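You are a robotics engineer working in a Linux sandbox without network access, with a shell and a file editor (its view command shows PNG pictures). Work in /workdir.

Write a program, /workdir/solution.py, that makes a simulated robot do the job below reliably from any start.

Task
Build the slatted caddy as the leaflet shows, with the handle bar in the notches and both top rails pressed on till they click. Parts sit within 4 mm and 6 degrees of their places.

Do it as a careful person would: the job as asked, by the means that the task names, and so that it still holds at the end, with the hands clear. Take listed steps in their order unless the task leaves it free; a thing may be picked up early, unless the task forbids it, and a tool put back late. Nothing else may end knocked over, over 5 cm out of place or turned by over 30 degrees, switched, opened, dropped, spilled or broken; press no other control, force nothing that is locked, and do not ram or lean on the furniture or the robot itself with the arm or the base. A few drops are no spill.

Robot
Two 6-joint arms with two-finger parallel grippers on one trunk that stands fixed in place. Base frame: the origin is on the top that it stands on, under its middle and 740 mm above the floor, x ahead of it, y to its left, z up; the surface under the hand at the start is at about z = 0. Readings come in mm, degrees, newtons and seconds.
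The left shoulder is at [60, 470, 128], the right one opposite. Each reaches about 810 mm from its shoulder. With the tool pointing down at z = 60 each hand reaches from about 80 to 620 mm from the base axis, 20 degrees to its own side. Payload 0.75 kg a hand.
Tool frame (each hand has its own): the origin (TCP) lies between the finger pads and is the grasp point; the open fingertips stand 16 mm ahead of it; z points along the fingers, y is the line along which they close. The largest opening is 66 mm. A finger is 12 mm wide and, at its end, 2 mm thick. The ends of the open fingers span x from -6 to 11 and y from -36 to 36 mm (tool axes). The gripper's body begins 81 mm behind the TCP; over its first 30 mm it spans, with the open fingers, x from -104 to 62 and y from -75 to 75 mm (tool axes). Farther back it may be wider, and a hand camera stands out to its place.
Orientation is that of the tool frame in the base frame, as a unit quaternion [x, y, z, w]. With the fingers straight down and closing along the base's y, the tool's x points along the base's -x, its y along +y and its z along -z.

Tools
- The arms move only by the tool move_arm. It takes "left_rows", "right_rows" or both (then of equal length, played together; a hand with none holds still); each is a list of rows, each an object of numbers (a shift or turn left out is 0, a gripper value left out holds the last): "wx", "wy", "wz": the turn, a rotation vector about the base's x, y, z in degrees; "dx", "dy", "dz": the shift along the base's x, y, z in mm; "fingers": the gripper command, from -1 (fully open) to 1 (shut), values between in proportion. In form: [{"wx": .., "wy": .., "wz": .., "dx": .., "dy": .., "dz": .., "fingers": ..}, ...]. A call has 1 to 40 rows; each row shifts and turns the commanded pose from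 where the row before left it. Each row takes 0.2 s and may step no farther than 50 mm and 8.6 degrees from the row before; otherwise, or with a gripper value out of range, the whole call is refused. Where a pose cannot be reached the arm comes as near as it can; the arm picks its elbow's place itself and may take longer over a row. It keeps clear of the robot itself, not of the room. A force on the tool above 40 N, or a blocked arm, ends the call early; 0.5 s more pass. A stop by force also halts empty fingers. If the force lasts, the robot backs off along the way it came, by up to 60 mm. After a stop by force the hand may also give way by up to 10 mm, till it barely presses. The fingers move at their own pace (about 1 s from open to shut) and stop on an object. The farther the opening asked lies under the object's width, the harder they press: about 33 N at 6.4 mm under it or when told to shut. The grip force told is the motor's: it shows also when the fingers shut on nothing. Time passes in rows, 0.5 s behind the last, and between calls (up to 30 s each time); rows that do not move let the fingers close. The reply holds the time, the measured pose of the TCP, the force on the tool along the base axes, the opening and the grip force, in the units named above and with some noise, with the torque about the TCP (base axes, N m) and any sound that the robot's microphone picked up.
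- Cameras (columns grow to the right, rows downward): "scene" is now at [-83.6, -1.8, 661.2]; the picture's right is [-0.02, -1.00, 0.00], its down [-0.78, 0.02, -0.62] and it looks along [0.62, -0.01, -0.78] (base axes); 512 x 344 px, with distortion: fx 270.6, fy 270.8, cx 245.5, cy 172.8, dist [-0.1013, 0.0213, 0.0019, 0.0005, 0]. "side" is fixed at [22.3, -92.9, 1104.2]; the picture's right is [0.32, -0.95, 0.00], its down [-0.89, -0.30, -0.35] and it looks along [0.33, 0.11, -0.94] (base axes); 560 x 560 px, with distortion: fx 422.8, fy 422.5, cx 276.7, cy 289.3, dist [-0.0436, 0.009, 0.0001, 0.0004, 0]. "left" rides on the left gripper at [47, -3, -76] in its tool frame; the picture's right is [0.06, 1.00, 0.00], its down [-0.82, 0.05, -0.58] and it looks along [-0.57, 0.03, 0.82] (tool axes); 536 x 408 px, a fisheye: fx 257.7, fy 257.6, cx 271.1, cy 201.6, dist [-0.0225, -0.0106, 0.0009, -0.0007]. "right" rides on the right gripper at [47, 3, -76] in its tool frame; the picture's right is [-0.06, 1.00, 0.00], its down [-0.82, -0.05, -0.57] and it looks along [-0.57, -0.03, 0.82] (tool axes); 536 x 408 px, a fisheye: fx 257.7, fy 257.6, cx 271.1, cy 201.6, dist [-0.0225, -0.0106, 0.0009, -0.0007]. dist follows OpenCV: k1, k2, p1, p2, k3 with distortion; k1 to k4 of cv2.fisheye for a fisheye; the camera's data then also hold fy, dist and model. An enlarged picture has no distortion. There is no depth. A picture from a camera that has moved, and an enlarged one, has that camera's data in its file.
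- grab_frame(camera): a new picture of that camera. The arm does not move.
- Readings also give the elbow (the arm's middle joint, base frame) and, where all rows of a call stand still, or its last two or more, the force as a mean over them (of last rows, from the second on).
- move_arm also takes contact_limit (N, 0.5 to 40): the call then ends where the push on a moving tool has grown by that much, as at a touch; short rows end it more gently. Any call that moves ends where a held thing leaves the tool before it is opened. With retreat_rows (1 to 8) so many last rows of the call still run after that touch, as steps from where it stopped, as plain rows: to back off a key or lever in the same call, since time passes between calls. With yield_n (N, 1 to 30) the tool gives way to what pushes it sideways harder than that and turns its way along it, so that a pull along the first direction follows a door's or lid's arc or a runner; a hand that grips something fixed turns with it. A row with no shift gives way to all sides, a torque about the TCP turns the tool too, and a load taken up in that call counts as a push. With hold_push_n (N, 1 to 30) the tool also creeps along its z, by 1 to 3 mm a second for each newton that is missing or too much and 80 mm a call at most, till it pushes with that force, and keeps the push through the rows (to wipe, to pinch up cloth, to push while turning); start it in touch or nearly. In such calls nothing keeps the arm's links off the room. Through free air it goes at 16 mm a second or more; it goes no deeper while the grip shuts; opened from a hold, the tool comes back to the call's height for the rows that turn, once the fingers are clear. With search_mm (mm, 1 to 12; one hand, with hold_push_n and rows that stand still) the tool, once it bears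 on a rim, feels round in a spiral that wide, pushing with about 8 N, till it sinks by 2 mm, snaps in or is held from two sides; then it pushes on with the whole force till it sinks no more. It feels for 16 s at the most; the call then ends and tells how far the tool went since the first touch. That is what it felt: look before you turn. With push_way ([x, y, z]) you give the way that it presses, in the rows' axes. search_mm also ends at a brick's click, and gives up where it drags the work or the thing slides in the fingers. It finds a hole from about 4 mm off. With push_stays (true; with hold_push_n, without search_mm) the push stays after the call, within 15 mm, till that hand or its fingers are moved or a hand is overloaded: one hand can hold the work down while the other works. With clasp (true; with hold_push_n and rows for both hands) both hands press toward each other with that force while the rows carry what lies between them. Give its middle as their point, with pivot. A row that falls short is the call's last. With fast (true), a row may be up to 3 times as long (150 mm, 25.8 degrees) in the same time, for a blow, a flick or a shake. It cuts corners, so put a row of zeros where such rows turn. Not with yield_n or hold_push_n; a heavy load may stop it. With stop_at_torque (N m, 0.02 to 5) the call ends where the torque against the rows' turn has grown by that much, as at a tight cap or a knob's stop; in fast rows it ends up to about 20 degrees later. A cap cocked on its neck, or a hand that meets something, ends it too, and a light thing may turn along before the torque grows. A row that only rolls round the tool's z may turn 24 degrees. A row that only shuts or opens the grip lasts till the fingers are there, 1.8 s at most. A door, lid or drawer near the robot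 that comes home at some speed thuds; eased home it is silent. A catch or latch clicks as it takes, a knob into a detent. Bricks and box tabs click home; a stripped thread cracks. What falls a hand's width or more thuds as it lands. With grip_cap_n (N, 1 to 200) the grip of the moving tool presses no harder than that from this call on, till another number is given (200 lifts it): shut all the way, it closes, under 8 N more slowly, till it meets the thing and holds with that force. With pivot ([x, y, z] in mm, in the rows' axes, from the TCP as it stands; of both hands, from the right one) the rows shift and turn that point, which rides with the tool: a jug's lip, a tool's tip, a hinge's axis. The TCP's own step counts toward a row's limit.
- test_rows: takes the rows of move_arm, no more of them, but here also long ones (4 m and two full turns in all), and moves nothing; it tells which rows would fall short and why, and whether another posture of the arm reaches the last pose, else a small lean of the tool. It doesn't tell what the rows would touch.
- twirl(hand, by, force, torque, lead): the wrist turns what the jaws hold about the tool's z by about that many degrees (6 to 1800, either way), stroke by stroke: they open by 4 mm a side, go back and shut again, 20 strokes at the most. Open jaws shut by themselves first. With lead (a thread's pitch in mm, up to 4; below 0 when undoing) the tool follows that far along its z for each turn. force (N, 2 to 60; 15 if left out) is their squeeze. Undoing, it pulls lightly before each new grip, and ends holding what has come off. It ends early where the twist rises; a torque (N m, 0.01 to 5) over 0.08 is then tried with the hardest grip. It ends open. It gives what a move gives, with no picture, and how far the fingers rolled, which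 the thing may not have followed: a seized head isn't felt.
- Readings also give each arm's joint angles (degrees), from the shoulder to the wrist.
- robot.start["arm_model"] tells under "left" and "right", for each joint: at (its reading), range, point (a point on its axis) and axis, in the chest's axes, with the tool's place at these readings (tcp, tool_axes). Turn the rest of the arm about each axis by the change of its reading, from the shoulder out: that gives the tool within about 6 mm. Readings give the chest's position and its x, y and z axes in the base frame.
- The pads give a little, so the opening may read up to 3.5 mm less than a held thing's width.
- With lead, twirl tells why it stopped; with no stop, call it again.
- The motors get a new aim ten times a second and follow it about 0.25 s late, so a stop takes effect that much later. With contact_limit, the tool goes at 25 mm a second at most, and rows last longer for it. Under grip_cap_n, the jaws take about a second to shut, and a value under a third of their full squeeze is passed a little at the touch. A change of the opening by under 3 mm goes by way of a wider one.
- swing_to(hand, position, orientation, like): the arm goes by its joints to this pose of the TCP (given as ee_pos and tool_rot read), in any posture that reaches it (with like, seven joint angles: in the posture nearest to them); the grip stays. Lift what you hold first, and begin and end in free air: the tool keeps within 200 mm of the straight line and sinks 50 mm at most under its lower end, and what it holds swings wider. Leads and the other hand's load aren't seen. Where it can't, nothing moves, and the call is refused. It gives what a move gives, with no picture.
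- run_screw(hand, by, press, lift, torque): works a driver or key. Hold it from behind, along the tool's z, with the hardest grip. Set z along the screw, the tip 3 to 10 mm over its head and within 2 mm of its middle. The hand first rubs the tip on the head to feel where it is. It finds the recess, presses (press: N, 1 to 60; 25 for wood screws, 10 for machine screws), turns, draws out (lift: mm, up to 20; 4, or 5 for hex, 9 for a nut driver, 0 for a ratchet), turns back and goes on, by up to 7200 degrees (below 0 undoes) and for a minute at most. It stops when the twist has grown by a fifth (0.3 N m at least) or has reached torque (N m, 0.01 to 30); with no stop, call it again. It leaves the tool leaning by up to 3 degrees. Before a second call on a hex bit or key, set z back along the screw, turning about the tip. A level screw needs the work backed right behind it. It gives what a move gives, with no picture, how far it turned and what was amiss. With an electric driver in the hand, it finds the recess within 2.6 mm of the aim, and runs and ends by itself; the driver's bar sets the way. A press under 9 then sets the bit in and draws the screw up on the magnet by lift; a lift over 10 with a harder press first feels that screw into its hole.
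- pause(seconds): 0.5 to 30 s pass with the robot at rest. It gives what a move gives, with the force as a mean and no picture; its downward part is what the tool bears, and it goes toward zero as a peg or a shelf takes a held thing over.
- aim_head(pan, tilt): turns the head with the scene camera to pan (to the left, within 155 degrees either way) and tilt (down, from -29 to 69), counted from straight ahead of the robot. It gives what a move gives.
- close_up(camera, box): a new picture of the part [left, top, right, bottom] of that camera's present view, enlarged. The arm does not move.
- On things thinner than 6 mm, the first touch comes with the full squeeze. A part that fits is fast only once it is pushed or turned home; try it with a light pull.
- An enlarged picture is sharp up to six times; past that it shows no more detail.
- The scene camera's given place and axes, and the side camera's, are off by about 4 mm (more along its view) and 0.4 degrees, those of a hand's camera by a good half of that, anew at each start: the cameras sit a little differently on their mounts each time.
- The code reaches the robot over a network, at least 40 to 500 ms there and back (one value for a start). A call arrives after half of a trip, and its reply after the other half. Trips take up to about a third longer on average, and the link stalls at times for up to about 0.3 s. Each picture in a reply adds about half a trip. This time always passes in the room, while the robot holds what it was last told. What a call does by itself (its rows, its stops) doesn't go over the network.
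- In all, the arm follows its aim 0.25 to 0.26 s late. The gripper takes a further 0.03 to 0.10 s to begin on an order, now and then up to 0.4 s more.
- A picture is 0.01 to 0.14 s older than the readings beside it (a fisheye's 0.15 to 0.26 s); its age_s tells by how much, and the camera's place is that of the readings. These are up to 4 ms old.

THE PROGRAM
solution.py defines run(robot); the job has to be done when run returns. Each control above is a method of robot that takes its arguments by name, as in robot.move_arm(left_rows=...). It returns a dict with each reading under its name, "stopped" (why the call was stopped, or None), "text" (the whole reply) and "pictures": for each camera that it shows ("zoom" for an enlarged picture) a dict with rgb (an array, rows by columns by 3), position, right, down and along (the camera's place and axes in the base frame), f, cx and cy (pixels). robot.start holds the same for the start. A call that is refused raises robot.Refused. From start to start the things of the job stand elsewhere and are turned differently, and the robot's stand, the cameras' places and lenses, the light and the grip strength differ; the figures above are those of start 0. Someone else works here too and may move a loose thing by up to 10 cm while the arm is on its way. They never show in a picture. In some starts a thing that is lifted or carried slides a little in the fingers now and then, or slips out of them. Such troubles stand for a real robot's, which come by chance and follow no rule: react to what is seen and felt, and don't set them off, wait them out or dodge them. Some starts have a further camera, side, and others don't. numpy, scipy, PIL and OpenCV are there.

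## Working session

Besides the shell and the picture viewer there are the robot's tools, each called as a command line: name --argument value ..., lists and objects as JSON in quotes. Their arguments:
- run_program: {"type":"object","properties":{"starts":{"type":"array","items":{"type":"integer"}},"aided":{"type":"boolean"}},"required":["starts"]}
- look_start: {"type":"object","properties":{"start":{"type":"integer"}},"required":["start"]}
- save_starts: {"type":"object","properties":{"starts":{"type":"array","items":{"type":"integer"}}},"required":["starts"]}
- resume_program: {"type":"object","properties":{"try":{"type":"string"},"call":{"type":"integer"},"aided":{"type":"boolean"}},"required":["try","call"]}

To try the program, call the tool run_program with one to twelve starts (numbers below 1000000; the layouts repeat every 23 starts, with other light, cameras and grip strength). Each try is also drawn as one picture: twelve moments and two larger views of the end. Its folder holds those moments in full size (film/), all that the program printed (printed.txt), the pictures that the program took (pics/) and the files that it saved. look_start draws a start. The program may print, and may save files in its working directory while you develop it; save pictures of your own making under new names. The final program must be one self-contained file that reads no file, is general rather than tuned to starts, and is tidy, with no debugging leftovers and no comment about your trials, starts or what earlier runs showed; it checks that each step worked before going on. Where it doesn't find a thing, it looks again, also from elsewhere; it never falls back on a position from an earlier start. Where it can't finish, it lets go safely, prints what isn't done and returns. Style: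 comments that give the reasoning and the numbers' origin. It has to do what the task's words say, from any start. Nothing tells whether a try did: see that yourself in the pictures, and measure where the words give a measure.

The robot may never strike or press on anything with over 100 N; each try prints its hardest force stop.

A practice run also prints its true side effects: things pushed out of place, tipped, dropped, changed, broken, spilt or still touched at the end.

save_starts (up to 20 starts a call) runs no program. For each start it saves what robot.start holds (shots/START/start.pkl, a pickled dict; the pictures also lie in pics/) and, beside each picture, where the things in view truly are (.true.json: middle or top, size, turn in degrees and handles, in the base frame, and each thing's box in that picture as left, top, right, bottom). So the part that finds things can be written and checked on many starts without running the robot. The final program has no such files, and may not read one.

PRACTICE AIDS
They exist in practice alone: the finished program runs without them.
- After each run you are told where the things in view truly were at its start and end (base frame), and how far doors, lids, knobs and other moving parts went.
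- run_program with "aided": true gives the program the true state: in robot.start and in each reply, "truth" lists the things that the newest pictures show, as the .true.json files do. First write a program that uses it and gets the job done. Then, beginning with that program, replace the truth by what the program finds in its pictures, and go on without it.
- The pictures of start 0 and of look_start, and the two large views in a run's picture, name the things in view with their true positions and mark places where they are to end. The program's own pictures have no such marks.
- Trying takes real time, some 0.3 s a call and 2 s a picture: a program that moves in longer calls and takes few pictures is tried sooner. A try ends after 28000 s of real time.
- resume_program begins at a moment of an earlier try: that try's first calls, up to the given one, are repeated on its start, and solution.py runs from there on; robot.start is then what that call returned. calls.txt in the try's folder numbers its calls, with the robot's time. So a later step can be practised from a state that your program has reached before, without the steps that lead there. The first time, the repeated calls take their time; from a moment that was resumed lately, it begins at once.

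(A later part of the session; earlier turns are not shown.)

```bash
cd /workdir && cat dev/p1_geom.py && cat dev/build.py
```

```text
"""Builds the slatted caddy: eight slats, the handle bar and two top rails.

The fits are tight (a 12 mm slat in a 13.3 mm groove) and the arms' readings are off by up to
a centimetre, so all aiming is done by sight. One Kalman filter holds the places of the parts
together with the errors of the arms and cameras; each picture updates it by matching the
edges of simple box models. Lengths are in mm, angles in degrees, forces in N.
"""
import re
from itertools import product

import cv2
import numpy as np
from scipy.spatial.transform import Rotation

X, Y, Z = np.eye(3)


# ------------------------------------------------------------------------------------ poses

def pose(place=(0, 0, 0), turn=(0, 0, 0)):
    """4 x 4 pose of a place and a rotation vector. Like all below, it works on stacks too."""
    place, turn = np.broadcast_arrays(np.asarray(place, float), np.asarray(turn, float))
    m = np.zeros(place.shape[:-1] + (4, 4))
    rotation = Rotation.from_rotvec(turn.reshape(-1, 3).copy(), degrees=True)
    m[..., :3, :3] = rotation.as_matrix().reshape(place.shape + (3,))
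    m[..., :3, 3] = place
    m[..., 3, 3] = 1
    return m


def about(axis, degrees):
    return pose(turn=np.multiply.outer(degrees, axis))


def inv(m):
    return np.linalg.inv(m)


def moved(m, points):
    return points @ np.swapaxes(m[..., :3, :3], -1, -2) + m[..., None, :3, 3]


def change(a, b):
    """Shift and rotation vector, in the common axes, that take pose a to pose b."""
    turn = Rotation.from_matrix(b[:3, :3] @ a[:3, :3].T).as_rotvec(degrees=True)
    return np.r_[b[:3, 3] - a[:3, 3], turn]


def changed(a, step):
    """The reverse of change()."""
    m = pose(turn=step[..., 3:]) @ a
    m[..., :3, 3] = a[..., :3, 3] + step[..., :3]
    return m


def on_table(x, y, yaw):
    x, y, yaw = np.broadcast_arrays(x, y, yaw)
    return pose(np.stack([x, y, 0 * x], -1), np.multiply.outer(yaw, Z))


def raised(m, height):
    return pose(np.multiply.outer(height, Z)) @ m


def backed(tool, length):
    """A tool pose drawn back along its fingers."""
    return tool @ pose(np.multiply.outer(length, -Z))


def heading(m):
    return np.degrees(np.arctan2(m[..., 1, 0], m[..., 0, 0]))


def norm(v):
    return np.linalg.norm(v, axis=-1)


def unit(v):
    return v / (norm(v)[..., None] + 1e-12)


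def sin(degrees):
    return np.sin(np.radians(degrees))


def angle(a, b):
    return np.degrees(np.arccos(np.clip((a * b).sum(-1), -1, 1)))


def grid(*axes):
    return np.stack(np.meshgrid(*axes, indexing="ij"), -1).reshape(-1, len(axes))


# ----------------------------------------------------------------------------------- shapes

def box(x, y, z):
    """Low and high corner from three spans; a single number is a span centred on zero."""
    return np.array([(-s / 2, s / 2) if np.isscalar(s) else sorted(s) for s in (x, y, z)]).T


def fill(boxes, step, inset=0.0):
    """Points throughout the boxes, at most step apart."""
    return np.vstack([grid(*[np.linspace(a + inset, b - inset, int((b - a) / step) + 2)
                             for a, b in one.T]) for one in boxes])


def distance(points, boxes):
    """From each point to the nearest box; negative inside of one."""
    out = np.maximum(boxes[:, 0] - points[..., None, :], points[..., None, :] - boxes[:, 1])
    return (norm(np.maximum(out, 0)) + np.minimum(out.max(-1), 0)).min(-1)


def entry(start, rays, boxes):
    """How many ray lengths from start each ray first enters a box (inf if never)."""
    ends = (boxes - start) / np.where(np.abs(rays) < 1e-9, 1e-9, rays)[:, None, None]
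    into, out = ends.min(2).max(-1), ends.max(2).min(-1)
    return np.where((into < out) & (into > 0), into, np.inf).min(1)


class Shape:
    """A union of boxes. A wooden one also has points along its outer edges, for matching."""

    def __init__(self, boxes, bevel=None, unmatched=(), warm=False):
        self.boxes = np.array([*boxes, *unmatched])
        self.hull = np.array([self.boxes[:, 0].min(0), self.boxes[:, 1].max(0)])
        self.size, self.corners = self.hull[1] - self.hull[0], grid(*self.hull.T)
        self.bevel = bevel
        self.wooden = bevel is not None
        self.warm = warm or self.wooden  # in colour: wood does not stand out against it
        if self.wooden:
            self.trace_edges(np.array(boxes))

    def trace_edges(self, boxes):
        rows = []
        for number, (one, a, i, j) in enumerate(product(boxes, range(3), (0, 1), (0, 1))):
            b, c = (a + 1) % 3, (a + 2) % 3
            way, first, second = np.eye(3)[[a, b, c]]
            low, high = one[:, a]
            for s in np.linspace(low + 2.5, high - 2.5, min(int((high - low) / 3), 30)):
                rows.append(np.r_[s * way + one[i, b] * first + one[j, c] * second, way,
                                  (2 * i - 1) * first, (2 * j - 1) * second, number])
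        rows = np.array(rows)
        # An outer edge has air in three of the four quadrants round it.
        for u, v in (1, -1), (-1, 1), (1, 1):
            beside = rows[:, :3] + 0.2 * (u * rows[:, 6:9] + v * rows[:, 9:12])
            rows = rows[distance(beside, boxes) > 0]
        self.points, self.ways, *self.faces = np.split(rows[:, :12], 4, axis=1)
        self.edge = rows[:, 12].astype(int)

    def outline(self, eye):
        """Per edge point: where the rounded edge shows from the eye, its outward direction,
        whether it faces the eye, and whether it is a rim (else a crease of two seen faces)."""
        a, b = self.faces
        sight = unit(eye - self.points)
        ca, cb = (sight * a).sum(1), (sight * b).sum(1)
        rim = ca * cb < 0
        out = unit(np.where(rim[:, None], np.abs(cb)[:, None] * a + np.abs(ca)[:, None] * b, a + b))
        return self.points + self.bevel * (out - a - b), out, (ca > 0) | (cb > 0), rim


# The caddy, measured by fitting these models to close pictures. The base's origin is under
# its plate, each other part's in its middle; x runs along the length and z up.
PLATE_TOP, POST_TOP, PEG_TOP = 16.0, 106.0, 119.0
POST_X, POST_Y, POST = 100.0, 62.0, 34.0
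GROOVE_WIDTH, GROOVE_DEPTH = 13.3, 8.0
PEG_X, PEG_Y = 103.0, 65.0
SLAT_HEIGHT, SLAT_THICK = 45.0, 12.0
NOTCH_WIDTH, NOTCH_DEPTH = 21.0, 17.0
CORNERS = list(product((-1, 1), repeat=2))


def base_shape():
    boxes, pegs = [box(240, 164, (0, PLATE_TOP))], []
    face, wall, floor = POST / 2, GROOVE_WIDTH / 2, GROOVE_DEPTH - POST / 2
    for sx, sy in CORNERS:
        # A post is its core and the cheeks of the grooves in its two inner faces.
        for x, y in [((floor, face), (floor, face)), ((-face, floor), (wall, face)),
                     ((wall, face), (-face, floor)), ((-face, -wall), (-face, -wall))]:
            boxes.append(box(sx * np.add(POST_X, x), sy * np.add(POST_Y, y), (PLATE_TOP, POST_TOP)))
        pegs.append(box(8, 8, (POST_TOP, PEG_TOP)) + (sx * PEG_X, sy * PEG_Y, 0))
    return Shape(boxes, 1.0, pegs)


def notched_shape():
    top = SLAT_HEIGHT / 2
    horns = [box((s * NOTCH_WIDTH / 2, s * 52), SLAT_THICK, SLAT_HEIGHT) for s in (-1, 1)]
    return Shape([box(NOTCH_WIDTH, SLAT_THICK, (-top, top - NOTCH_DEPTH)), *horns], 1.0)


SLOTS = 52.0 * np.arange(-1.5, 2)  # where a holder's four slats stand, along its y
HOLDER_FLOOR = 8.0


def holder_shape(width):
    ribs = [box(width, (y + s * 7, y + s * 13), (0, 20)) for y in SLOTS for s in (-1, 1)]
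    return Shape([box(width, 200, (0, HOLDER_FLOOR)), *ribs])


SHAPES = {
    "base": base_shape(),
    "long slat": Shape([box(179, SLAT_THICK, SLAT_HEIGHT)], 1.0),
    "end slat": Shape([box(104, SLAT_THICK, SLAT_HEIGHT)], 1.0),
    "notched slat": notched_shape(),
    "handle bar": Shape([box(186, 28, 17), box((93, 106), 20, 17), box((-93, -106), 20, 17)], 1.5),
    "top rail": Shape([box(164, 40, 15)], 1.5),
    "long holder": holder_shape(140),
    "end holder": holder_shape(80),
    # An A3 sheet, from the middle of its lower edge; the thickness stands for its prop.
    "leaflet": Shape([box((0, 60), 420, (0, 297))], warm=True),
}
LEAFLET_LEAN = 27.0
ROUND_LEAFLET = Shape([box((-10, 60), 450, (-10, 315))])  # with the error of its place
TABLE = box((-20, 730), (-660, 520), (-1, 0))  # the part of it on which things may lie

# The robot, read off pictures of it; only good enough to tell what it hides or would hit.
POLE = Shape([box(90, 90, (0, 25)), box((-45, 28), 60, (0, 110)), box((-75, 5), 55, (110, 230))])
PEDESTAL = Shape([box(190, 110, (0, 20)), box(110, 190, (0, 20)), box(150, 150, (0, 20)),
                  box(110, 110, (0, 80)), box(70, 100, (0, 155))])
UPPER_ARM = Shape([box(40, 60, (0, 320)), box((-20, 85), 100, (275, 325))])
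FOREARM = Shape([box(45, 50, (0, 320)), box(50, 80, (200, 320))])
WRIST = Shape([box(44, 156, (-104, -81)), box((30, 64), 34, (-99, -79)),
               box((-135, 0), 44, (-155, -103)), box(76, 80, (-225, -100))])


def finger_shape(opening):
    """The two tapering fingers as stairs: z span, x span, and y span beyond the pad."""
    stairs = [((16, 4), (-5, 10), (0, 5)), ((4, -10), (-10, 13), (0, 10)),
              ((-10, -25), (-17, 19), (1, 15)), ((-25, -40), (-25, 26), (3, 21)),
              ((-40, -81), (-31, 31), (5, 32))]
    return Shape([box(x, s * np.add(opening / 2, y), z) for z, x, y in stairs for s in (-1, 1)])


# ------------------------------------------------------------------------------- kinematics

# From the start's arm model: the elbow is 300 along and 60 across the upper arm, the forearm
# is 300 long, and the TCP 199.8 beyond the wrist.
ELBOW, FOREARM_LENGTH, HAND_LENGTH = np.array([60.0, 0, 300]), 300.0, 199.8
JOINT_RANGE = np.array([[-175, -104, 15, -175, 8, -175], [175, 70, 178, 175, 126, 175]])
DOWN = about(Y, 180)  # the tool pointing straight down


class Chain:
    """Forward and inverse kinematics of one arm, elbow up and wrist bent down."""

    def __init__(self, side):
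        self.sense = -1 if side == "left" else 1  # the left arm's roll joints are mirrored
        self.shoulder = np.array([60, -470.0 * self.sense, 128])

    def links(self, q):
        """Frames of the upper arm, the forearm and the tool."""
        q, roll = np.moveaxis(np.asarray(q, float), -1, 0), self.sense * Z
        upper = pose(self.shoulder) @ about(roll, q[0]) @ about(Y, q[1])
        fore = upper @ pose(ELBOW) @ about(Y, q[2])
        wrist = fore @ pose(FOREARM_LENGTH * Z) @ about(roll, q[3]) @ about(Y, q[4])
        return upper, fore, wrist @ about(roll, q[5]) @ pose(HAND_LENGTH * Z)

    def tool(self, q):
        return self.links(q)[2]

    def wrist(self, tool):
        """The wrist's place, from the shoulder."""
        return tool[..., :3, 3] - HAND_LENGTH * tool[..., :3, 2] - self.shoulder

    def solve(self, tool):
        """Joint angles for a tool pose; too far a pose gives a straight elbow, out of range."""
        w, upper, kink = self.wrist(tool), norm(ELBOW), np.arctan2(ELBOW[0], ELBOW[2])
        cosine = (norm(w) ** 2 - upper ** 2 - FOREARM_LENGTH ** 2) / (2 * upper * FOREARM_LENGTH)
        bend = np.arccos(np.clip(cosine, -1, 1))
        lean = np.arctan2(norm(w[..., :2]), w[..., 2]) - np.arctan2(
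            FOREARM_LENGTH * np.sin(bend), upper + FOREARM_LENGTH * np.cos(bend))
        pan = np.arctan2(w[..., 1], w[..., 0])
        r = about(Y, -np.degrees(lean + bend)) @ about(Z, -np.degrees(pan)) @ tool
        return np.degrees(np.stack([
            self.sense * pan, lean - kink, bend + kink,
            self.sense * np.arctan2(r[..., 1, 2], r[..., 0, 2]),
            np.arccos(np.clip(r[..., 2, 2], -1, 1)),
            self.sense * np.arctan2(r[..., 2, 1], -r[..., 2, 0])], -1))


def joint_room(q):
    """Degrees left to the nearest joint limit."""
    return np.minimum(q - JOINT_RANGE[0], JOINT_RANGE[1] - q).min(-1)
import glob, sys
src=''.join(open(f).read() for f in sorted(glob.glob('/workdir/dev/p[0-9]_*.py')))
if sys.argv[1:]==['final']: src=''.join(l for l in src.splitlines(True) if not l.rstrip().endswith('#D'))
else: src+=open('/workdir/dev/wrap.py').read()+'LIMIT=%s\n'%__import__('os').environ.get('LIMIT',1800)+'DROPS=%s\n'%__import__('os').environ.get('DROPS',0)+'RESUME=%r\n'%('/workdir/runs/'+sys.argv[1] if sys.argv[1:] else None)
compile(src,'s','exec'); open('/workdir/solution.py','w').write(src)
```

```bash
cd /workdir && cat dev/p2_vision.py
```

```text
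# ----------------------------------------------------------------------------------- seeing

class Picture:
    """An enlarged, hence undistorted, picture. camera.at() gives the camera's true pose."""

    def __init__(self, data, camera):
        self.camera, self.f = camera, data["f"]
        self.centre = np.array([data["cx"], data["cy"]])
        self.size = np.array(data["rgb"].shape[1::-1])
        rgb = cv2.GaussianBlur(data["rgb"].astype(np.float32), (0, 0), 0.7)
        self.light = rgb.mean(2)
        # Wood is the only warm thing on the teal table, in sun and in shade alike.
        warm = rgb[..., 0] - rgb[..., 1:].mean(2)
        self.warmth = warm / (self.light + 15)
        self.layers = np.dstack([self.light, warm, cv2.GaussianBlur(self.light, (0, 0), 3) + 15])

    def pixels(self, points):
        """Of points in the camera's frame."""
        return points[..., :2] / np.maximum(points[..., 2:], 1e-3) * self.f + self.centre

    def shows(self, pixels, border=3):
        return ((pixels > border) & (pixels < self.size - 1 - border)).all(-1)

    def steps(self, pixels, normals, reach, free):
        """The four clearest edges within reach along each normal: offsets and strengths (0..1).

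        A free rim, which has no wood behind it, must be a fall in warmth. That ignores shadows
        and grain. Any other edge is wood on wood and may be a step of either kind and sign.
        """
        span = np.arange(-int(reach.max()) - 2, int(reach.max()) + 2.1, 0.5)
        line = pixels[:, None] + span[:, None] * normals[:, None]
        along = normals[:, None, ::-1] * (1, -1)
        profile = np.mean([cv2.remap(self.layers, (line + k * along).astype(np.float32), None,
                                     cv2.INTER_LINEAR, borderMode=cv2.BORDER_REPLICATE)
                           for k in (-1.5, 0, 1.5)], 0)
        light, warm = np.moveaxis(np.gradient(profile[..., :2], 0.5, axis=1) / profile[..., 2:], 2, 0)
        step = np.where(free[:, None], -warm, np.hypot(0.6 * light, warm))
        before, step, after, span = step[:, :-2], step[:, 1:-1], step[:, 2:], span[1:-1]
        peak = (step > before) & (step >= after) & (np.abs(span) < reach[:, None])
        offset = span + 0.25 * (before - after) / np.minimum(before - 2 * step + after, -1e-9)
        # Grain and noise change by about 1 % a pixel, a clear edge by 6 % or more.
        step = np.maximum(step * peak - 0.008, 0)
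        strength = step / (step + 0.04)
        best = np.argsort(-strength * np.exp(-(span / reach[:, None]) ** 2), axis=1)[:, :4]
        return np.take_along_axis(offset, best, 1), np.take_along_axis(strength, best, 1)


class Edges:
    """The model edges that a picture should show, and the steps found near each point."""

    def __init__(self, world, picture, things, state, root, spread):
        camera = picture.camera.at(state)
        bodies = world.bodies(state)
        others = [body for body in bodies if body[2].wooden and body[0] not in things]
        nudged = state + 0.01 * root.T  # for the slopes, by each independent error in turn
        to_camera = inv(picture.camera.at(nudged))
        columns = []
        for number, thing in enumerate(things):
            shape, frame = thing.shape, thing.at(state)
            view = inv(camera) @ frame
            points, out, facing, rim = shape.outline(inv(view)[:3, 3])
            seen = moved(view, points)
            pixels, scale = picture.pixels(seen), picture.f / np.maximum(seen[:, 2], 1)
            i = np.flatnonzero(facing & (seen[:, 2] > 20) & picture.shows(pixels))
            corner = shape.points[i] + 0.3 * (shape.faces[0][i] + shape.faces[1][i])
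            i = i[cast(bodies, camera[:3, 3], moved(frame, corner))[0] > 0.999]
            beside = points[i] + out[i] * (1.2 + 1.5 / scale[i, None])
            depth, warm = cast(bodies, camera[:3, 3], moved(frame, beside))
            way = picture.pixels(moved(view, points[i] + shape.ways[i])) - pixels[i]
            normal = unit(way)[:, ::-1] * (1, -1)
            outward = picture.pixels(moved(view, beside)) - pixels[i]
            normal *= np.where((normal * outward).sum(1) < 0, -1, 1)[:, None]
            shifts = picture.pixels(moved(to_camera @ thing.at(nudged), points[i])) - pixels[i]
            # An edge is left out where something nearer crowds it, or where the rim of other
            # wood runs close behind it: the two would be mixed up.
            behind = [cast(others, camera[:3, 3], moved(frame, points[i] + k * (beside - points[i])))[1]
                      for k in (-1.2, 0, 1.2)]
            keep = (depth > 0.98) & (np.any(behind, 0) == np.all(behind, 0))
            columns.append([column[keep] for column in (
                pixels[i], normal, scale[i], rim[i], rim[i] & ~warm, np.full(len(i), number),
                1000 * number + shape.edge[i], (shifts * normal).sum(-1).T / 0.01,
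                np.minimum(norm(way) / scale[i], 1))])
        (self.pixels, self.normals, self.scale, self.rim, self.free, self.owner, self.edge,
         self.slopes, self.stretch) = (np.concatenate(column) for column in zip(*columns))
        self.trust = np.where(self.free, 1.0, np.where(self.rim, 0.5, 0.2)) * self.stretch
        if len(self.pixels):
            self.reach = np.minimum(3 * spread * norm(self.slopes) + 3 + self.scale, 90)
            self.offsets, self.strengths = picture.steps(
                self.pixels, self.normals, self.reach, self.free)

    def pull(self, shift, slack):
        """For points shifted along their normals: how well a step lies within slack (mm) of
        each, where it lies, and that slack in pixels."""
        width = np.hypot(slack * self.scale, 0.8)
        near = self.strengths * np.exp(-0.5 * ((self.offsets - shift[..., None]) / width[:, None]) ** 2)
        return near.sum(-1), (near * self.offsets).sum(-1) / (near.sum(-1) + 1e-12), width

    def search(self, error, spread):
        """The best step of the errors, by narrowing in from 48 starts, as the nearest edges
        need not be the right ones. Only the eight ways that move the edges most are tried."""
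        ways = np.linalg.svd(self.slopes, full_matrices=False)[2][:8]
        slopes, before = self.slopes @ ways.T, ways @ error
        steps = spread * np.random.default_rng(0).normal(size=(48, len(ways)))
        steps[0] = 0
        widest = max(0.6 * spread * np.median(norm(slopes) / self.scale), 0.8)
        for slack in np.geomspace(widest, 0.5, 10):
            match, target, width = self.pull(steps @ slopes.T, slack)
            # Points along one edge are not independent: a third of them count.
            weighted = (self.trust / 3 * match / (match + 0.15) / width ** 2)[..., None] * slopes
            steps = np.linalg.solve(np.eye(len(ways)) + slopes.T @ weighted,
                                    (target[:, None] @ weighted - before).swapaxes(1, 2))[..., 0]
        match = self.pull(steps @ slopes.T, 0.5)[0]
        score = np.log1p(match / 0.15) @ self.trust / 3 - 0.5 * norm(steps + before) ** 2
        return steps[score.argmax()] @ ways

    def refine(self, error):
        """Least-squares step of the errors, and the information that the picture gives."""
        step = np.zeros(len(error))
        group = np.unique(self.edge, return_inverse=True)[1]
        member = np.eye(group.max() + 1)[group].T
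        # Light on the bevel shifts a whole edge by some tenths of a mm, least so a free rim.
        bias = np.hypot(np.where(self.free, 0.25, np.where(self.rim, 0.4, 0.8)) * self.scale, 0.25)
        for slack in 0.6, 0.4, 0.3, 0.3:
            match, target, _ = self.pull(self.slopes @ step, slack)
            weight = self.trust * match ** 2 / (match ** 2 + 0.1) / 0.6 ** 2
            shared = member * weight * bias
            shared /= np.sqrt(1 + shared @ bias)[:, None]
            common = shared @ self.slopes
            information = self.slopes.T * weight @ self.slopes - common.T @ common
            gain = self.slopes.T @ (weight * target) - common.T @ (shared @ target)
            step = np.linalg.solve(np.eye(len(error)) + information, gain - error)
        return step, information

    def support(self, step, which):
        """The share of these points' rims that the picture bears out (NaN if there are few)."""
        match = self.pull(self.slopes @ step, 0.6)[0]
        weight = (self.trust * self.rim * which) ** 2
        if weight.sum() < 2:
            return np.nan
        # A short edge tells nearly as much as a long one.
        weight /= np.sqrt(3 + np.bincount(self.edge)[self.edge])
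        return weight @ np.minimum(match / 0.25, 1) / weight.sum()


def cast(bodies, eye, points):
    """Along the sight lines through the points: where the first body is met (1 is at the
    point, inf nowhere), and whether that body is warm in colour."""
    depth, warm = np.full(len(points), np.inf), np.zeros(len(points), bool)
    for _, frame, shape in bodies:
        start, rays = (eye - frame[:3, 3]) @ frame[:3, :3], (points - eye) @ frame[:3, :3]
        i = np.arange(len(points))
        if distance(start, shape.hull[None]) > 0:
            i = i[entry(start, rays, shape.hull[None]) < depth]
        met = entry(start, rays[i], shape.boxes)
        i, met = i[met < depth[i]], met[met < depth[i]]
        depth[i], warm[i] = met, shape.warm
    return depth, warm


def grown(mask, by):
    return cv2.dilate(mask.astype(np.uint8), np.ones((2 * by + 1, 2 * by + 1))) > 0


def look_up(image, pixels):
    return cv2.remap(image, pixels.astype(np.float32), None, cv2.INTER_LINEAR)


def woodiness(tint):
    """From -1 to 1. Grey is about 0.25 warmer than the table, the palest wood 0.35."""
    return np.clip((tint - 0.28) / 0.08, -1, 1)


class Thing:
    """Anything with an uncertain pose: a nominal pose on a parent (None is the table), and six
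    errors in the parent's axes that live in the world's state."""

    def __init__(self, world, kind):
        self.world, self.kind, self.shape = world, kind, SHAPES.get(kind)
        self.errors = world.add_errors(np.zeros(6))
        self.parent = self.nominal = None
        self.support = np.nan  # in the last picture that it was matched in
        self.last_place = None  # once it is lost

    def put(self, parent, nominal, sigmas):
        self.parent, self.nominal = parent, nominal
        self.world.forget(self.errors, np.zeros(6))
        if nominal is not None:
            self.loosen(sigmas)

    def loosen(self, sigmas):
        """Allows for shifts along and turns about its own axes; in a hand, the tool's."""
        frame, held = self.local(), self.parent in self.world.arms
        axes, lever = (np.eye(3), frame[:3, 3]) if held else (frame[:3, :3].T, np.zeros(3))
        ways = np.block([[axes, 0 * axes], [np.radians(np.cross(axes, lever)), axes]])
        self.world.loosen(self.errors, np.diag(sigmas) @ ways)

    def local(self, state=None):
        return changed(self.nominal, (self.world.state if state is None else state)[..., self.errors])

    def at(self, state=None):
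        return self.parent.at(state) @ self.local(state) if self.parent else self.local(state)

    def corners(self):
        return moved(self.at(), self.shape.corners)

    @property
    def known(self):
        return self.nominal is not None and (not self.parent or self.parent.known)


class World:
    """The Kalman filter over all errors, and the bodies that hide and block."""

    def __init__(self):
        self.state, self.covariance = np.zeros(0), np.zeros((0, 0))
        self.things, self.arms = [], []

    def add_errors(self, sigmas):
        errors = len(self.state) + np.arange(len(sigmas))
        self.state = np.pad(self.state, (0, len(sigmas)))
        self.covariance = np.pad(self.covariance, (0, len(sigmas)))
        self.loosen(errors, sigmas)
        return errors

    def add(self, kind):
        self.things.append(Thing(self, kind))
        return self.things[-1]

    def loosen(self, errors, spread):
        """spread holds a sigma for each error, or a row for each way in which they change."""
        ways = np.diag(spread) if np.ndim(spread) == 1 else spread
        self.covariance[np.ix_(errors, errors)] += ways.T @ ways

    def forget(self, errors, sigmas, keep=0.0):
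        """Lets the errors fade to the share keep, towards a fresh spread of sigmas."""
        self.state[errors] *= keep
        self.covariance[errors] *= keep
        self.covariance[:, errors] *= keep
        self.loosen(errors, np.multiply(sigmas, np.sqrt(1 - keep ** 2)))

    def bodies(self, state=None):
        """Owner, pose and shape of all that is known to be there."""
        things = [(thing, thing.at(state), thing.shape) for thing in self.things if thing.known]
        return things + [(None, pose(), POLE)] + [
            body for arm in self.arms for body in arm.bodies(state)]

    def on(self, parent):
        return [thing for thing in self.things if thing.parent is parent and thing.known]

    def fit(self, picture, things, least=0.6):
        """Matches the things' edges in the picture. Returns the share of their rims that is
        found, and takes the fit into the state if that share is at least least."""
        values, vectors = np.linalg.eigh(self.covariance)
        root = (vectors * np.sqrt(np.maximum(values, 0)))[:, values > 1e-8]
        error = np.zeros(root.shape[1])  # in standard deviations
        for thing in things:
            thing.support = np.nan
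        for spread in 1.0, 0.35, 0.0:
            edges = Edges(self, picture, things, self.state + root @ error, root, spread)
            if len(edges.pixels) < 10:
                return 0.0
            step, information = (edges.search(error, spread), None) if spread else edges.refine(error)
            error += step
        for number, thing in enumerate(things):
            thing.support = edges.support(step, edges.owner == number)
        support = np.nan_to_num(edges.support(step, True))
        if support >= least:
            self.state = self.state + root @ error
            self.covariance = root @ np.linalg.solve(np.eye(len(error)) + information, root.T)
        return support

    def track(self, thing, pictures, spreads, least=0.0):
        """Fits a thing that may have moved by one of these spreads. A wider one offers more
        false edges, so it has to explain the pictures clearly better. Returns the support,
        which is NaN if the thing is hidden; below least, nothing is learnt."""
        before, best = (self.state, self.covariance), None
        for spread in spreads:
            self.state, self.covariance = (one.copy() for one in before)
            thing.loosen(spread)
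            supports = []
            for picture in pictures:
                self.fit(picture, [thing])
                supports += [thing.support] * int(np.isfinite(thing.support))
            support = np.mean(supports) if supports else np.nan
            if best is None or support > best[0] + 0.08:
                best = support, self.state, self.covariance
            if not best[0] < 0.9:
                break
        support, self.state, self.covariance = best
        if least and not support >= least:
            self.state, self.covariance = before
        return support

    def group(self, thing):
        """The wooden things that move as one with this thing."""
        return [one for one in (thing, *self.on(thing)) if one.shape.wooden]

    def expect(self, picture):
        """Per pixel: the depth of the known body that shows (inf if none does), whether that is
        wooden, whether a stray part could be told there (not beyond the table, nor before the
        leaflet, which has pictures of the parts), and how much warmer than the table it is."""
        camera, bodies = picture.camera.at(), self.bodies()
        eye, shape = camera[:3, 3], -(-picture.size[::-1] // 2)
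        pixels = 2 * grid(*map(np.arange, shape))[:, ::-1] + 0.5
        ahead = moved(camera, np.c_[(pixels - picture.centre) / picture.f, np.ones(len(pixels))])
        depth, wooden = cast(bodies, eye, ahead)
        floor = eye + (ahead - eye) * eye[2] / np.maximum(eye[2] - ahead[:, 2:], 1e-6)
        table = np.isinf(depth) & (distance(floor, TABLE[None]) < 1)
        sheet = [(None, frame, ROUND_LEAFLET) for _, frame, one in bodies if one is SHAPES["leaflet"]]
        plain = (table | np.isfinite(depth)) & (cast(sheet, eye, ahead)[0] >= depth)
        warmth = picture.warmth[::2, ::2].ravel()
        tint = picture.warmth - (np.percentile(warmth[table], 35) if table.any() else 0)
        return *(cv2.resize(one.reshape(shape).astype(np.float32), picture.size,
                            interpolation=cv2.INTER_NEAREST) for one in (depth, wooden, plain)), tint

    def tint(self, picture):
        """Per pixel, how much warmer than the table it is; NaN where a known body shows."""
        depth, _, _, tint = self.expect(picture)
        return np.where(grown(np.isfinite(depth), 2), np.nan, tint)

    def guesses(self, picture, evidence, inner, outer, spots, yaws):
        """Poses on the table, best first, that put the inner points on evidence (-1..1) and
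        the outer ones off it."""
        view, evidence = inv(picture.camera.at()), np.nan_to_num(evidence)

        def mean(frames, points):
            return look_up(evidence, picture.pixels(moved(view @ frames, points))).mean(1)

        middle = (inner - inner.mean(0))[::4] * (0.3, 0.3, 1) + inner.mean(0)
        spots = spots[np.argsort(-mean(on_table(*spots.T, 0), middle))[:800]]
        frames = on_table(*spots.T[..., None], yaws)
        scores = np.concatenate([mean(row, inner) - 0.5 * mean(row, outer) for row in frames])
        frames = frames.reshape(-1, 4, 4)
        while scores.max() > 0.3:  # of 1.5 for a thing in full view
            best = frames[scores.argmax()]
            yield best
            scores[(norm(frames[:, :2, 3] - best[:2, 3]) < 25)
                   & (np.abs(sin(heading(frames) - heading(best))) < 0.25)] = 0

    def guess_wood(self, picture, points, rest):
        """Likely poses of a lost thing with these inner points, lying turned by rest."""
        points = moved(rest, points)
        low, high = points.min(0) - 14, points.max(0) + 14
        ring = fill([box((low[0], high[0]), (low[1], high[1]), (5, 5))], 12)
        ring = ring[((ring == low) | (ring == high)).any(1)]
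        evidence = woodiness(self.tint(picture))
        spots = grid(*[np.arange(*span, 9) for span in TABLE.T[:2]])
        for frame in self.guesses(picture, evidence, points, ring, spots, np.arange(0, 180, 6)):
            yield frame @ rest

    def guess_leaflet(self, picture):
        """The leaflet is only an obstacle. Its lower part, which stands out against the table,
        places it well enough. It faces the robot, and wood before it says nothing."""
        tint, rest = self.tint(picture), about(Y, LEAFLET_LEAN)
        evidence = np.where(tint > 0.45, 0, np.clip((tint - 0.14) / 0.07, -1, 1))
        inner = moved(rest, grid([0], np.linspace(-204, 204, 13), [6, 16, 50, 85, 120]))
        outer = np.r_[moved(rest, grid([0], [-232, -218, 218, 232], [6, 30, 60, 90])),
                      grid([-20, -8], np.linspace(-204, 204, 13), [0])]
        spots = grid(np.arange(350, 650, 10), np.arange(-300, 300, 12))
        for frame in self.guesses(picture, evidence, inner, outer, spots, np.arange(-24, 25, 3)):
            yield frame @ rest


class Clues:
    """The wood and the edges in a picture that nothing known explains."""

    def __init__(self, world, picture):
        self.picture, self.camera = picture, picture.camera.at()
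        depth, wooden, plain, tint = world.expect(picture)
        wood = woodiness(tint)
        wood = np.where(grown(wooden, 2), np.minimum(wood, 0) + 0.05, wood)
        # A plane's inverse depth is linear in the picture, so any bend in it is a known edge.
        bends = np.abs(cv2.Laplacian(self.camera[2, 3] / depth[::2, ::2], -1)) > 2e-4
        known = grown(cv2.resize(bends.astype(np.uint8), picture.size), 1)
        gy, gx = np.gradient(picture.layers[..., :2] * (0.6, 1), axis=(0, 1)) / picture.layers[..., 2:]
        # Doubling a gradient's angle makes it the same for both signs of a step.
        lines = ((gx + 1j * gy) ** 2).sum(-1)
        lines *= ~known / (np.abs(lines) + 0.02 ** 2)
        self.sharp = np.dstack([wood, lines.real, lines.imag]).astype(np.float32) * plain[..., None]
        self.evidence, self.depth = self.sharp, np.minimum(depth, 1e4)

    def blur(self, size):
        """By so many mm on the table."""
        self.evidence = cv2.GaussianBlur(self.sharp, (0, 0), max(size * self.picture.f / self.camera[2, 3], 1))

    def places(self, random, count):
        """Random places just over the table, most of them where the clues are."""
        odds = (self.sharp[..., 0].clip(0) + norm(self.sharp[..., 1:]) + 0.01).astype(float)
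        pixels = np.c_[np.divmod(random.choice(odds.size, count, p=odds.ravel() / odds.sum()),
                                 odds.shape[1])[::-1]]
        rays = np.c_[(pixels - self.picture.centre) / self.picture.f, np.ones(count)] @ self.camera[:3, :3].T
        return self.camera[:2, 3] + rays[:, :2] * (self.camera[2, 3] - 30) / np.maximum(-rays[:, 2:], 0.1)

    def score(self, frames, shape, points, areas):
        """In square mm of unexplained wood; a mm of clear edge counts as 12."""
        views = inv(self.camera) @ frames
        sight = unit(inv(views)[:, :3, 3])

        def sample(points):
            seen = moved(views, points)
            pixels = self.picture.pixels(seen).clip(-9, 9999)
            shown = seen[..., 2] < look_up(self.depth, pixels) + 3
            return look_up(self.evidence, pixels) * shown[..., None], pixels, seen[..., 2]

        wood = (sample(points)[0][..., 0] * (sight @ areas.T).clip(0)).sum(1)
        found, pixels, depth = sample(shape.points[::2])
        way = self.picture.pixels(moved(views, shape.points[::2] + shape.ways[::2])) - pixels
        way = (way[..., 0] + 1j * way[..., 1]) * depth / self.picture.f
        across = -way ** 2 / (np.abs(way) + 1e-9)
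        facing = np.maximum(*(sight @ face[::2].T for face in shape.faces)) > 0
        edges = (found[..., 1] * across.real + found[..., 2] * across.imag) * facing
        return wood + 12 * edges @ (2 * np.maximum(np.abs(shape.ways[::2]) @ shape.size / 30, 3))


class FallenSearch:
    """Looks for a part that may lie anyhow: on the table, or on or against other things.

    A candidate is a place (x, y), a yaw, a pitch and a roll; it is lowered until it rests on
    something, and scores for the clues that it explains.
    """
    CELL = 2.0  # of the map of heights

    def __init__(self, world, pictures, shape):
        self.shape, self.clues = shape, [Clues(world, picture) for picture in pictures]
        spans = [np.arange(*span, self.CELL) for span in TABLE.T[:2]]
        solid = [body for body in world.bodies() if body[0] not in world.arms]
        met = cast(solid, 1e6 * Z, grid(*spans, [0]))[0]
        self.relief = (1e6 * (1 - met)).clip(0).reshape(len(spans[0]), -1).T.astype(np.float32)

        # Points on the hull's six faces, each with its share of the area along its normal.
        points, areas = [], []
        for axis, side in product(range(3), (0, 1)):
            face = shape.hull.copy()
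            face[:, axis] = shape.hull[side, axis]
            points.append(grid(*[np.linspace(*span, 2 * int(np.ptp(span) / 8) + 3)[1::2] for span in face.T]))
            share = (2 * side - 1) * shape.size.prod() / shape.size[axis] / len(points[-1])
            areas.append(np.tile(share * np.eye(3)[axis], (len(points[-1]), 1)))
        solid = distance(np.vstack(points), shape.boxes) < 4.5  # not in a notch
        self.points, self.areas = np.vstack(points)[solid], np.vstack(areas)[solid]

    def rest(self, candidates):
        x, y, yaw, pitch, roll = candidates.T
        frames = on_table(x, y, yaw) @ about(Y, pitch) @ about(X, roll)
        # Slimmed by 2 mm, a part finds its way into a slot or up to a wall.
        skin = moved(frames, self.points * (1 - 4 / self.shape.size))
        under = look_up(self.relief, (skin[..., :2] - TABLE[0, :2]) / self.CELL)
        lowest = moved(frames, self.shape.corners)[..., 2].min(1)
        frames[:, 2, 3] = np.maximum((under - skin[..., 2]).max(1) + 2, -lowest)
        return frames

    def score(self, frames):
        scores = [one.score(frames, self.shape, self.points, self.areas) for one in self.clues]
        return np.mean(scores, 0) - 5 * frames[:, 2, 3]  # things tend to lie low

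    def guesses(self, favoured=()):
        """Poses, best first, from many random walks uphill in ever sharper pictures. The
        favoured poses, in grooves or on pegs, are too narrow for a walk to find."""
        random, count = np.random.default_rng(0), 6000
        places = np.vstack([one.places(random, count // len(self.clues)) for one in self.clues])
        tilted = random.random((count, 2)) < (0.25, 0.5)
        tilts = np.where(tilted, random.normal(size=(count, 2)) * (25, 90), (0, 90))
        candidates = np.c_[places, 360 * random.random(count), tilts]
        for keep, size in (600, 10), (150, 6), (60, 3.5), (30, 2), (30, 1):
            for one in self.clues:
                one.blur(0.4 * size)
            scores = self.score(self.rest(candidates))
            best = self.distinct(self.rest(candidates), scores, keep, size)
            candidates, scores = candidates[best], scores[best]
            for _ in range(12):
                # Most steps change only some of the five numbers, as ridges are narrow.
                shape = (1200 // len(best), *candidates.shape)
                steps = random.normal(size=shape) * (random.random(shape) < 0.5) * (1, 1, 1.2, 1.2, 3)
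                tried = (candidates + size * steps).reshape(-1, 5)
                found = self.score(self.rest(tried)).reshape(shape[:2])
                better = found.max(0) > scores
                winners = tried.reshape(shape)[found.argmax(0), np.arange(len(best))]
                candidates[better], scores[better] = winners[better], found.max(0)[better]
        frames = np.array([*self.rest(candidates), *favoured])
        bonus = np.where(np.arange(len(frames)) < len(candidates), 1, 1.3)
        frames = np.r_[frames, frames @ about(X, 180)]  # the notch may be on the other side
        scores = self.score(frames) * np.r_[bonus, 0.98 * bonus]
        best = self.distinct(frames, scores, 3, 8)
        debug("fallen", *[(frames[i, :3, 3].round().tolist(), frames[i, 2, :3].round(1).tolist(), round(scores[i]), int(i % len(bonus) >= len(candidates))) for i in best])  #D
        return frames[best][scores[best] > 600]

    def distinct(self, frames, scores, count, apart):
        """The best few whose boxes differ by more than apart."""
        extent = frames[:, :3, :3] * self.shape.size ** 0.5 @ frames[:, :3, :3].swapaxes(1, 2)
        marks, chosen = np.c_[frames[:, :3, 3], 4 * extent.reshape(-1, 9)], []
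        for i in np.argsort(-scores):
            if len(chosen) < count and (not chosen or norm(marks[chosen] - marks[i]).min() > apart):
                chosen.append(i)
        return np.array(chosen)
```

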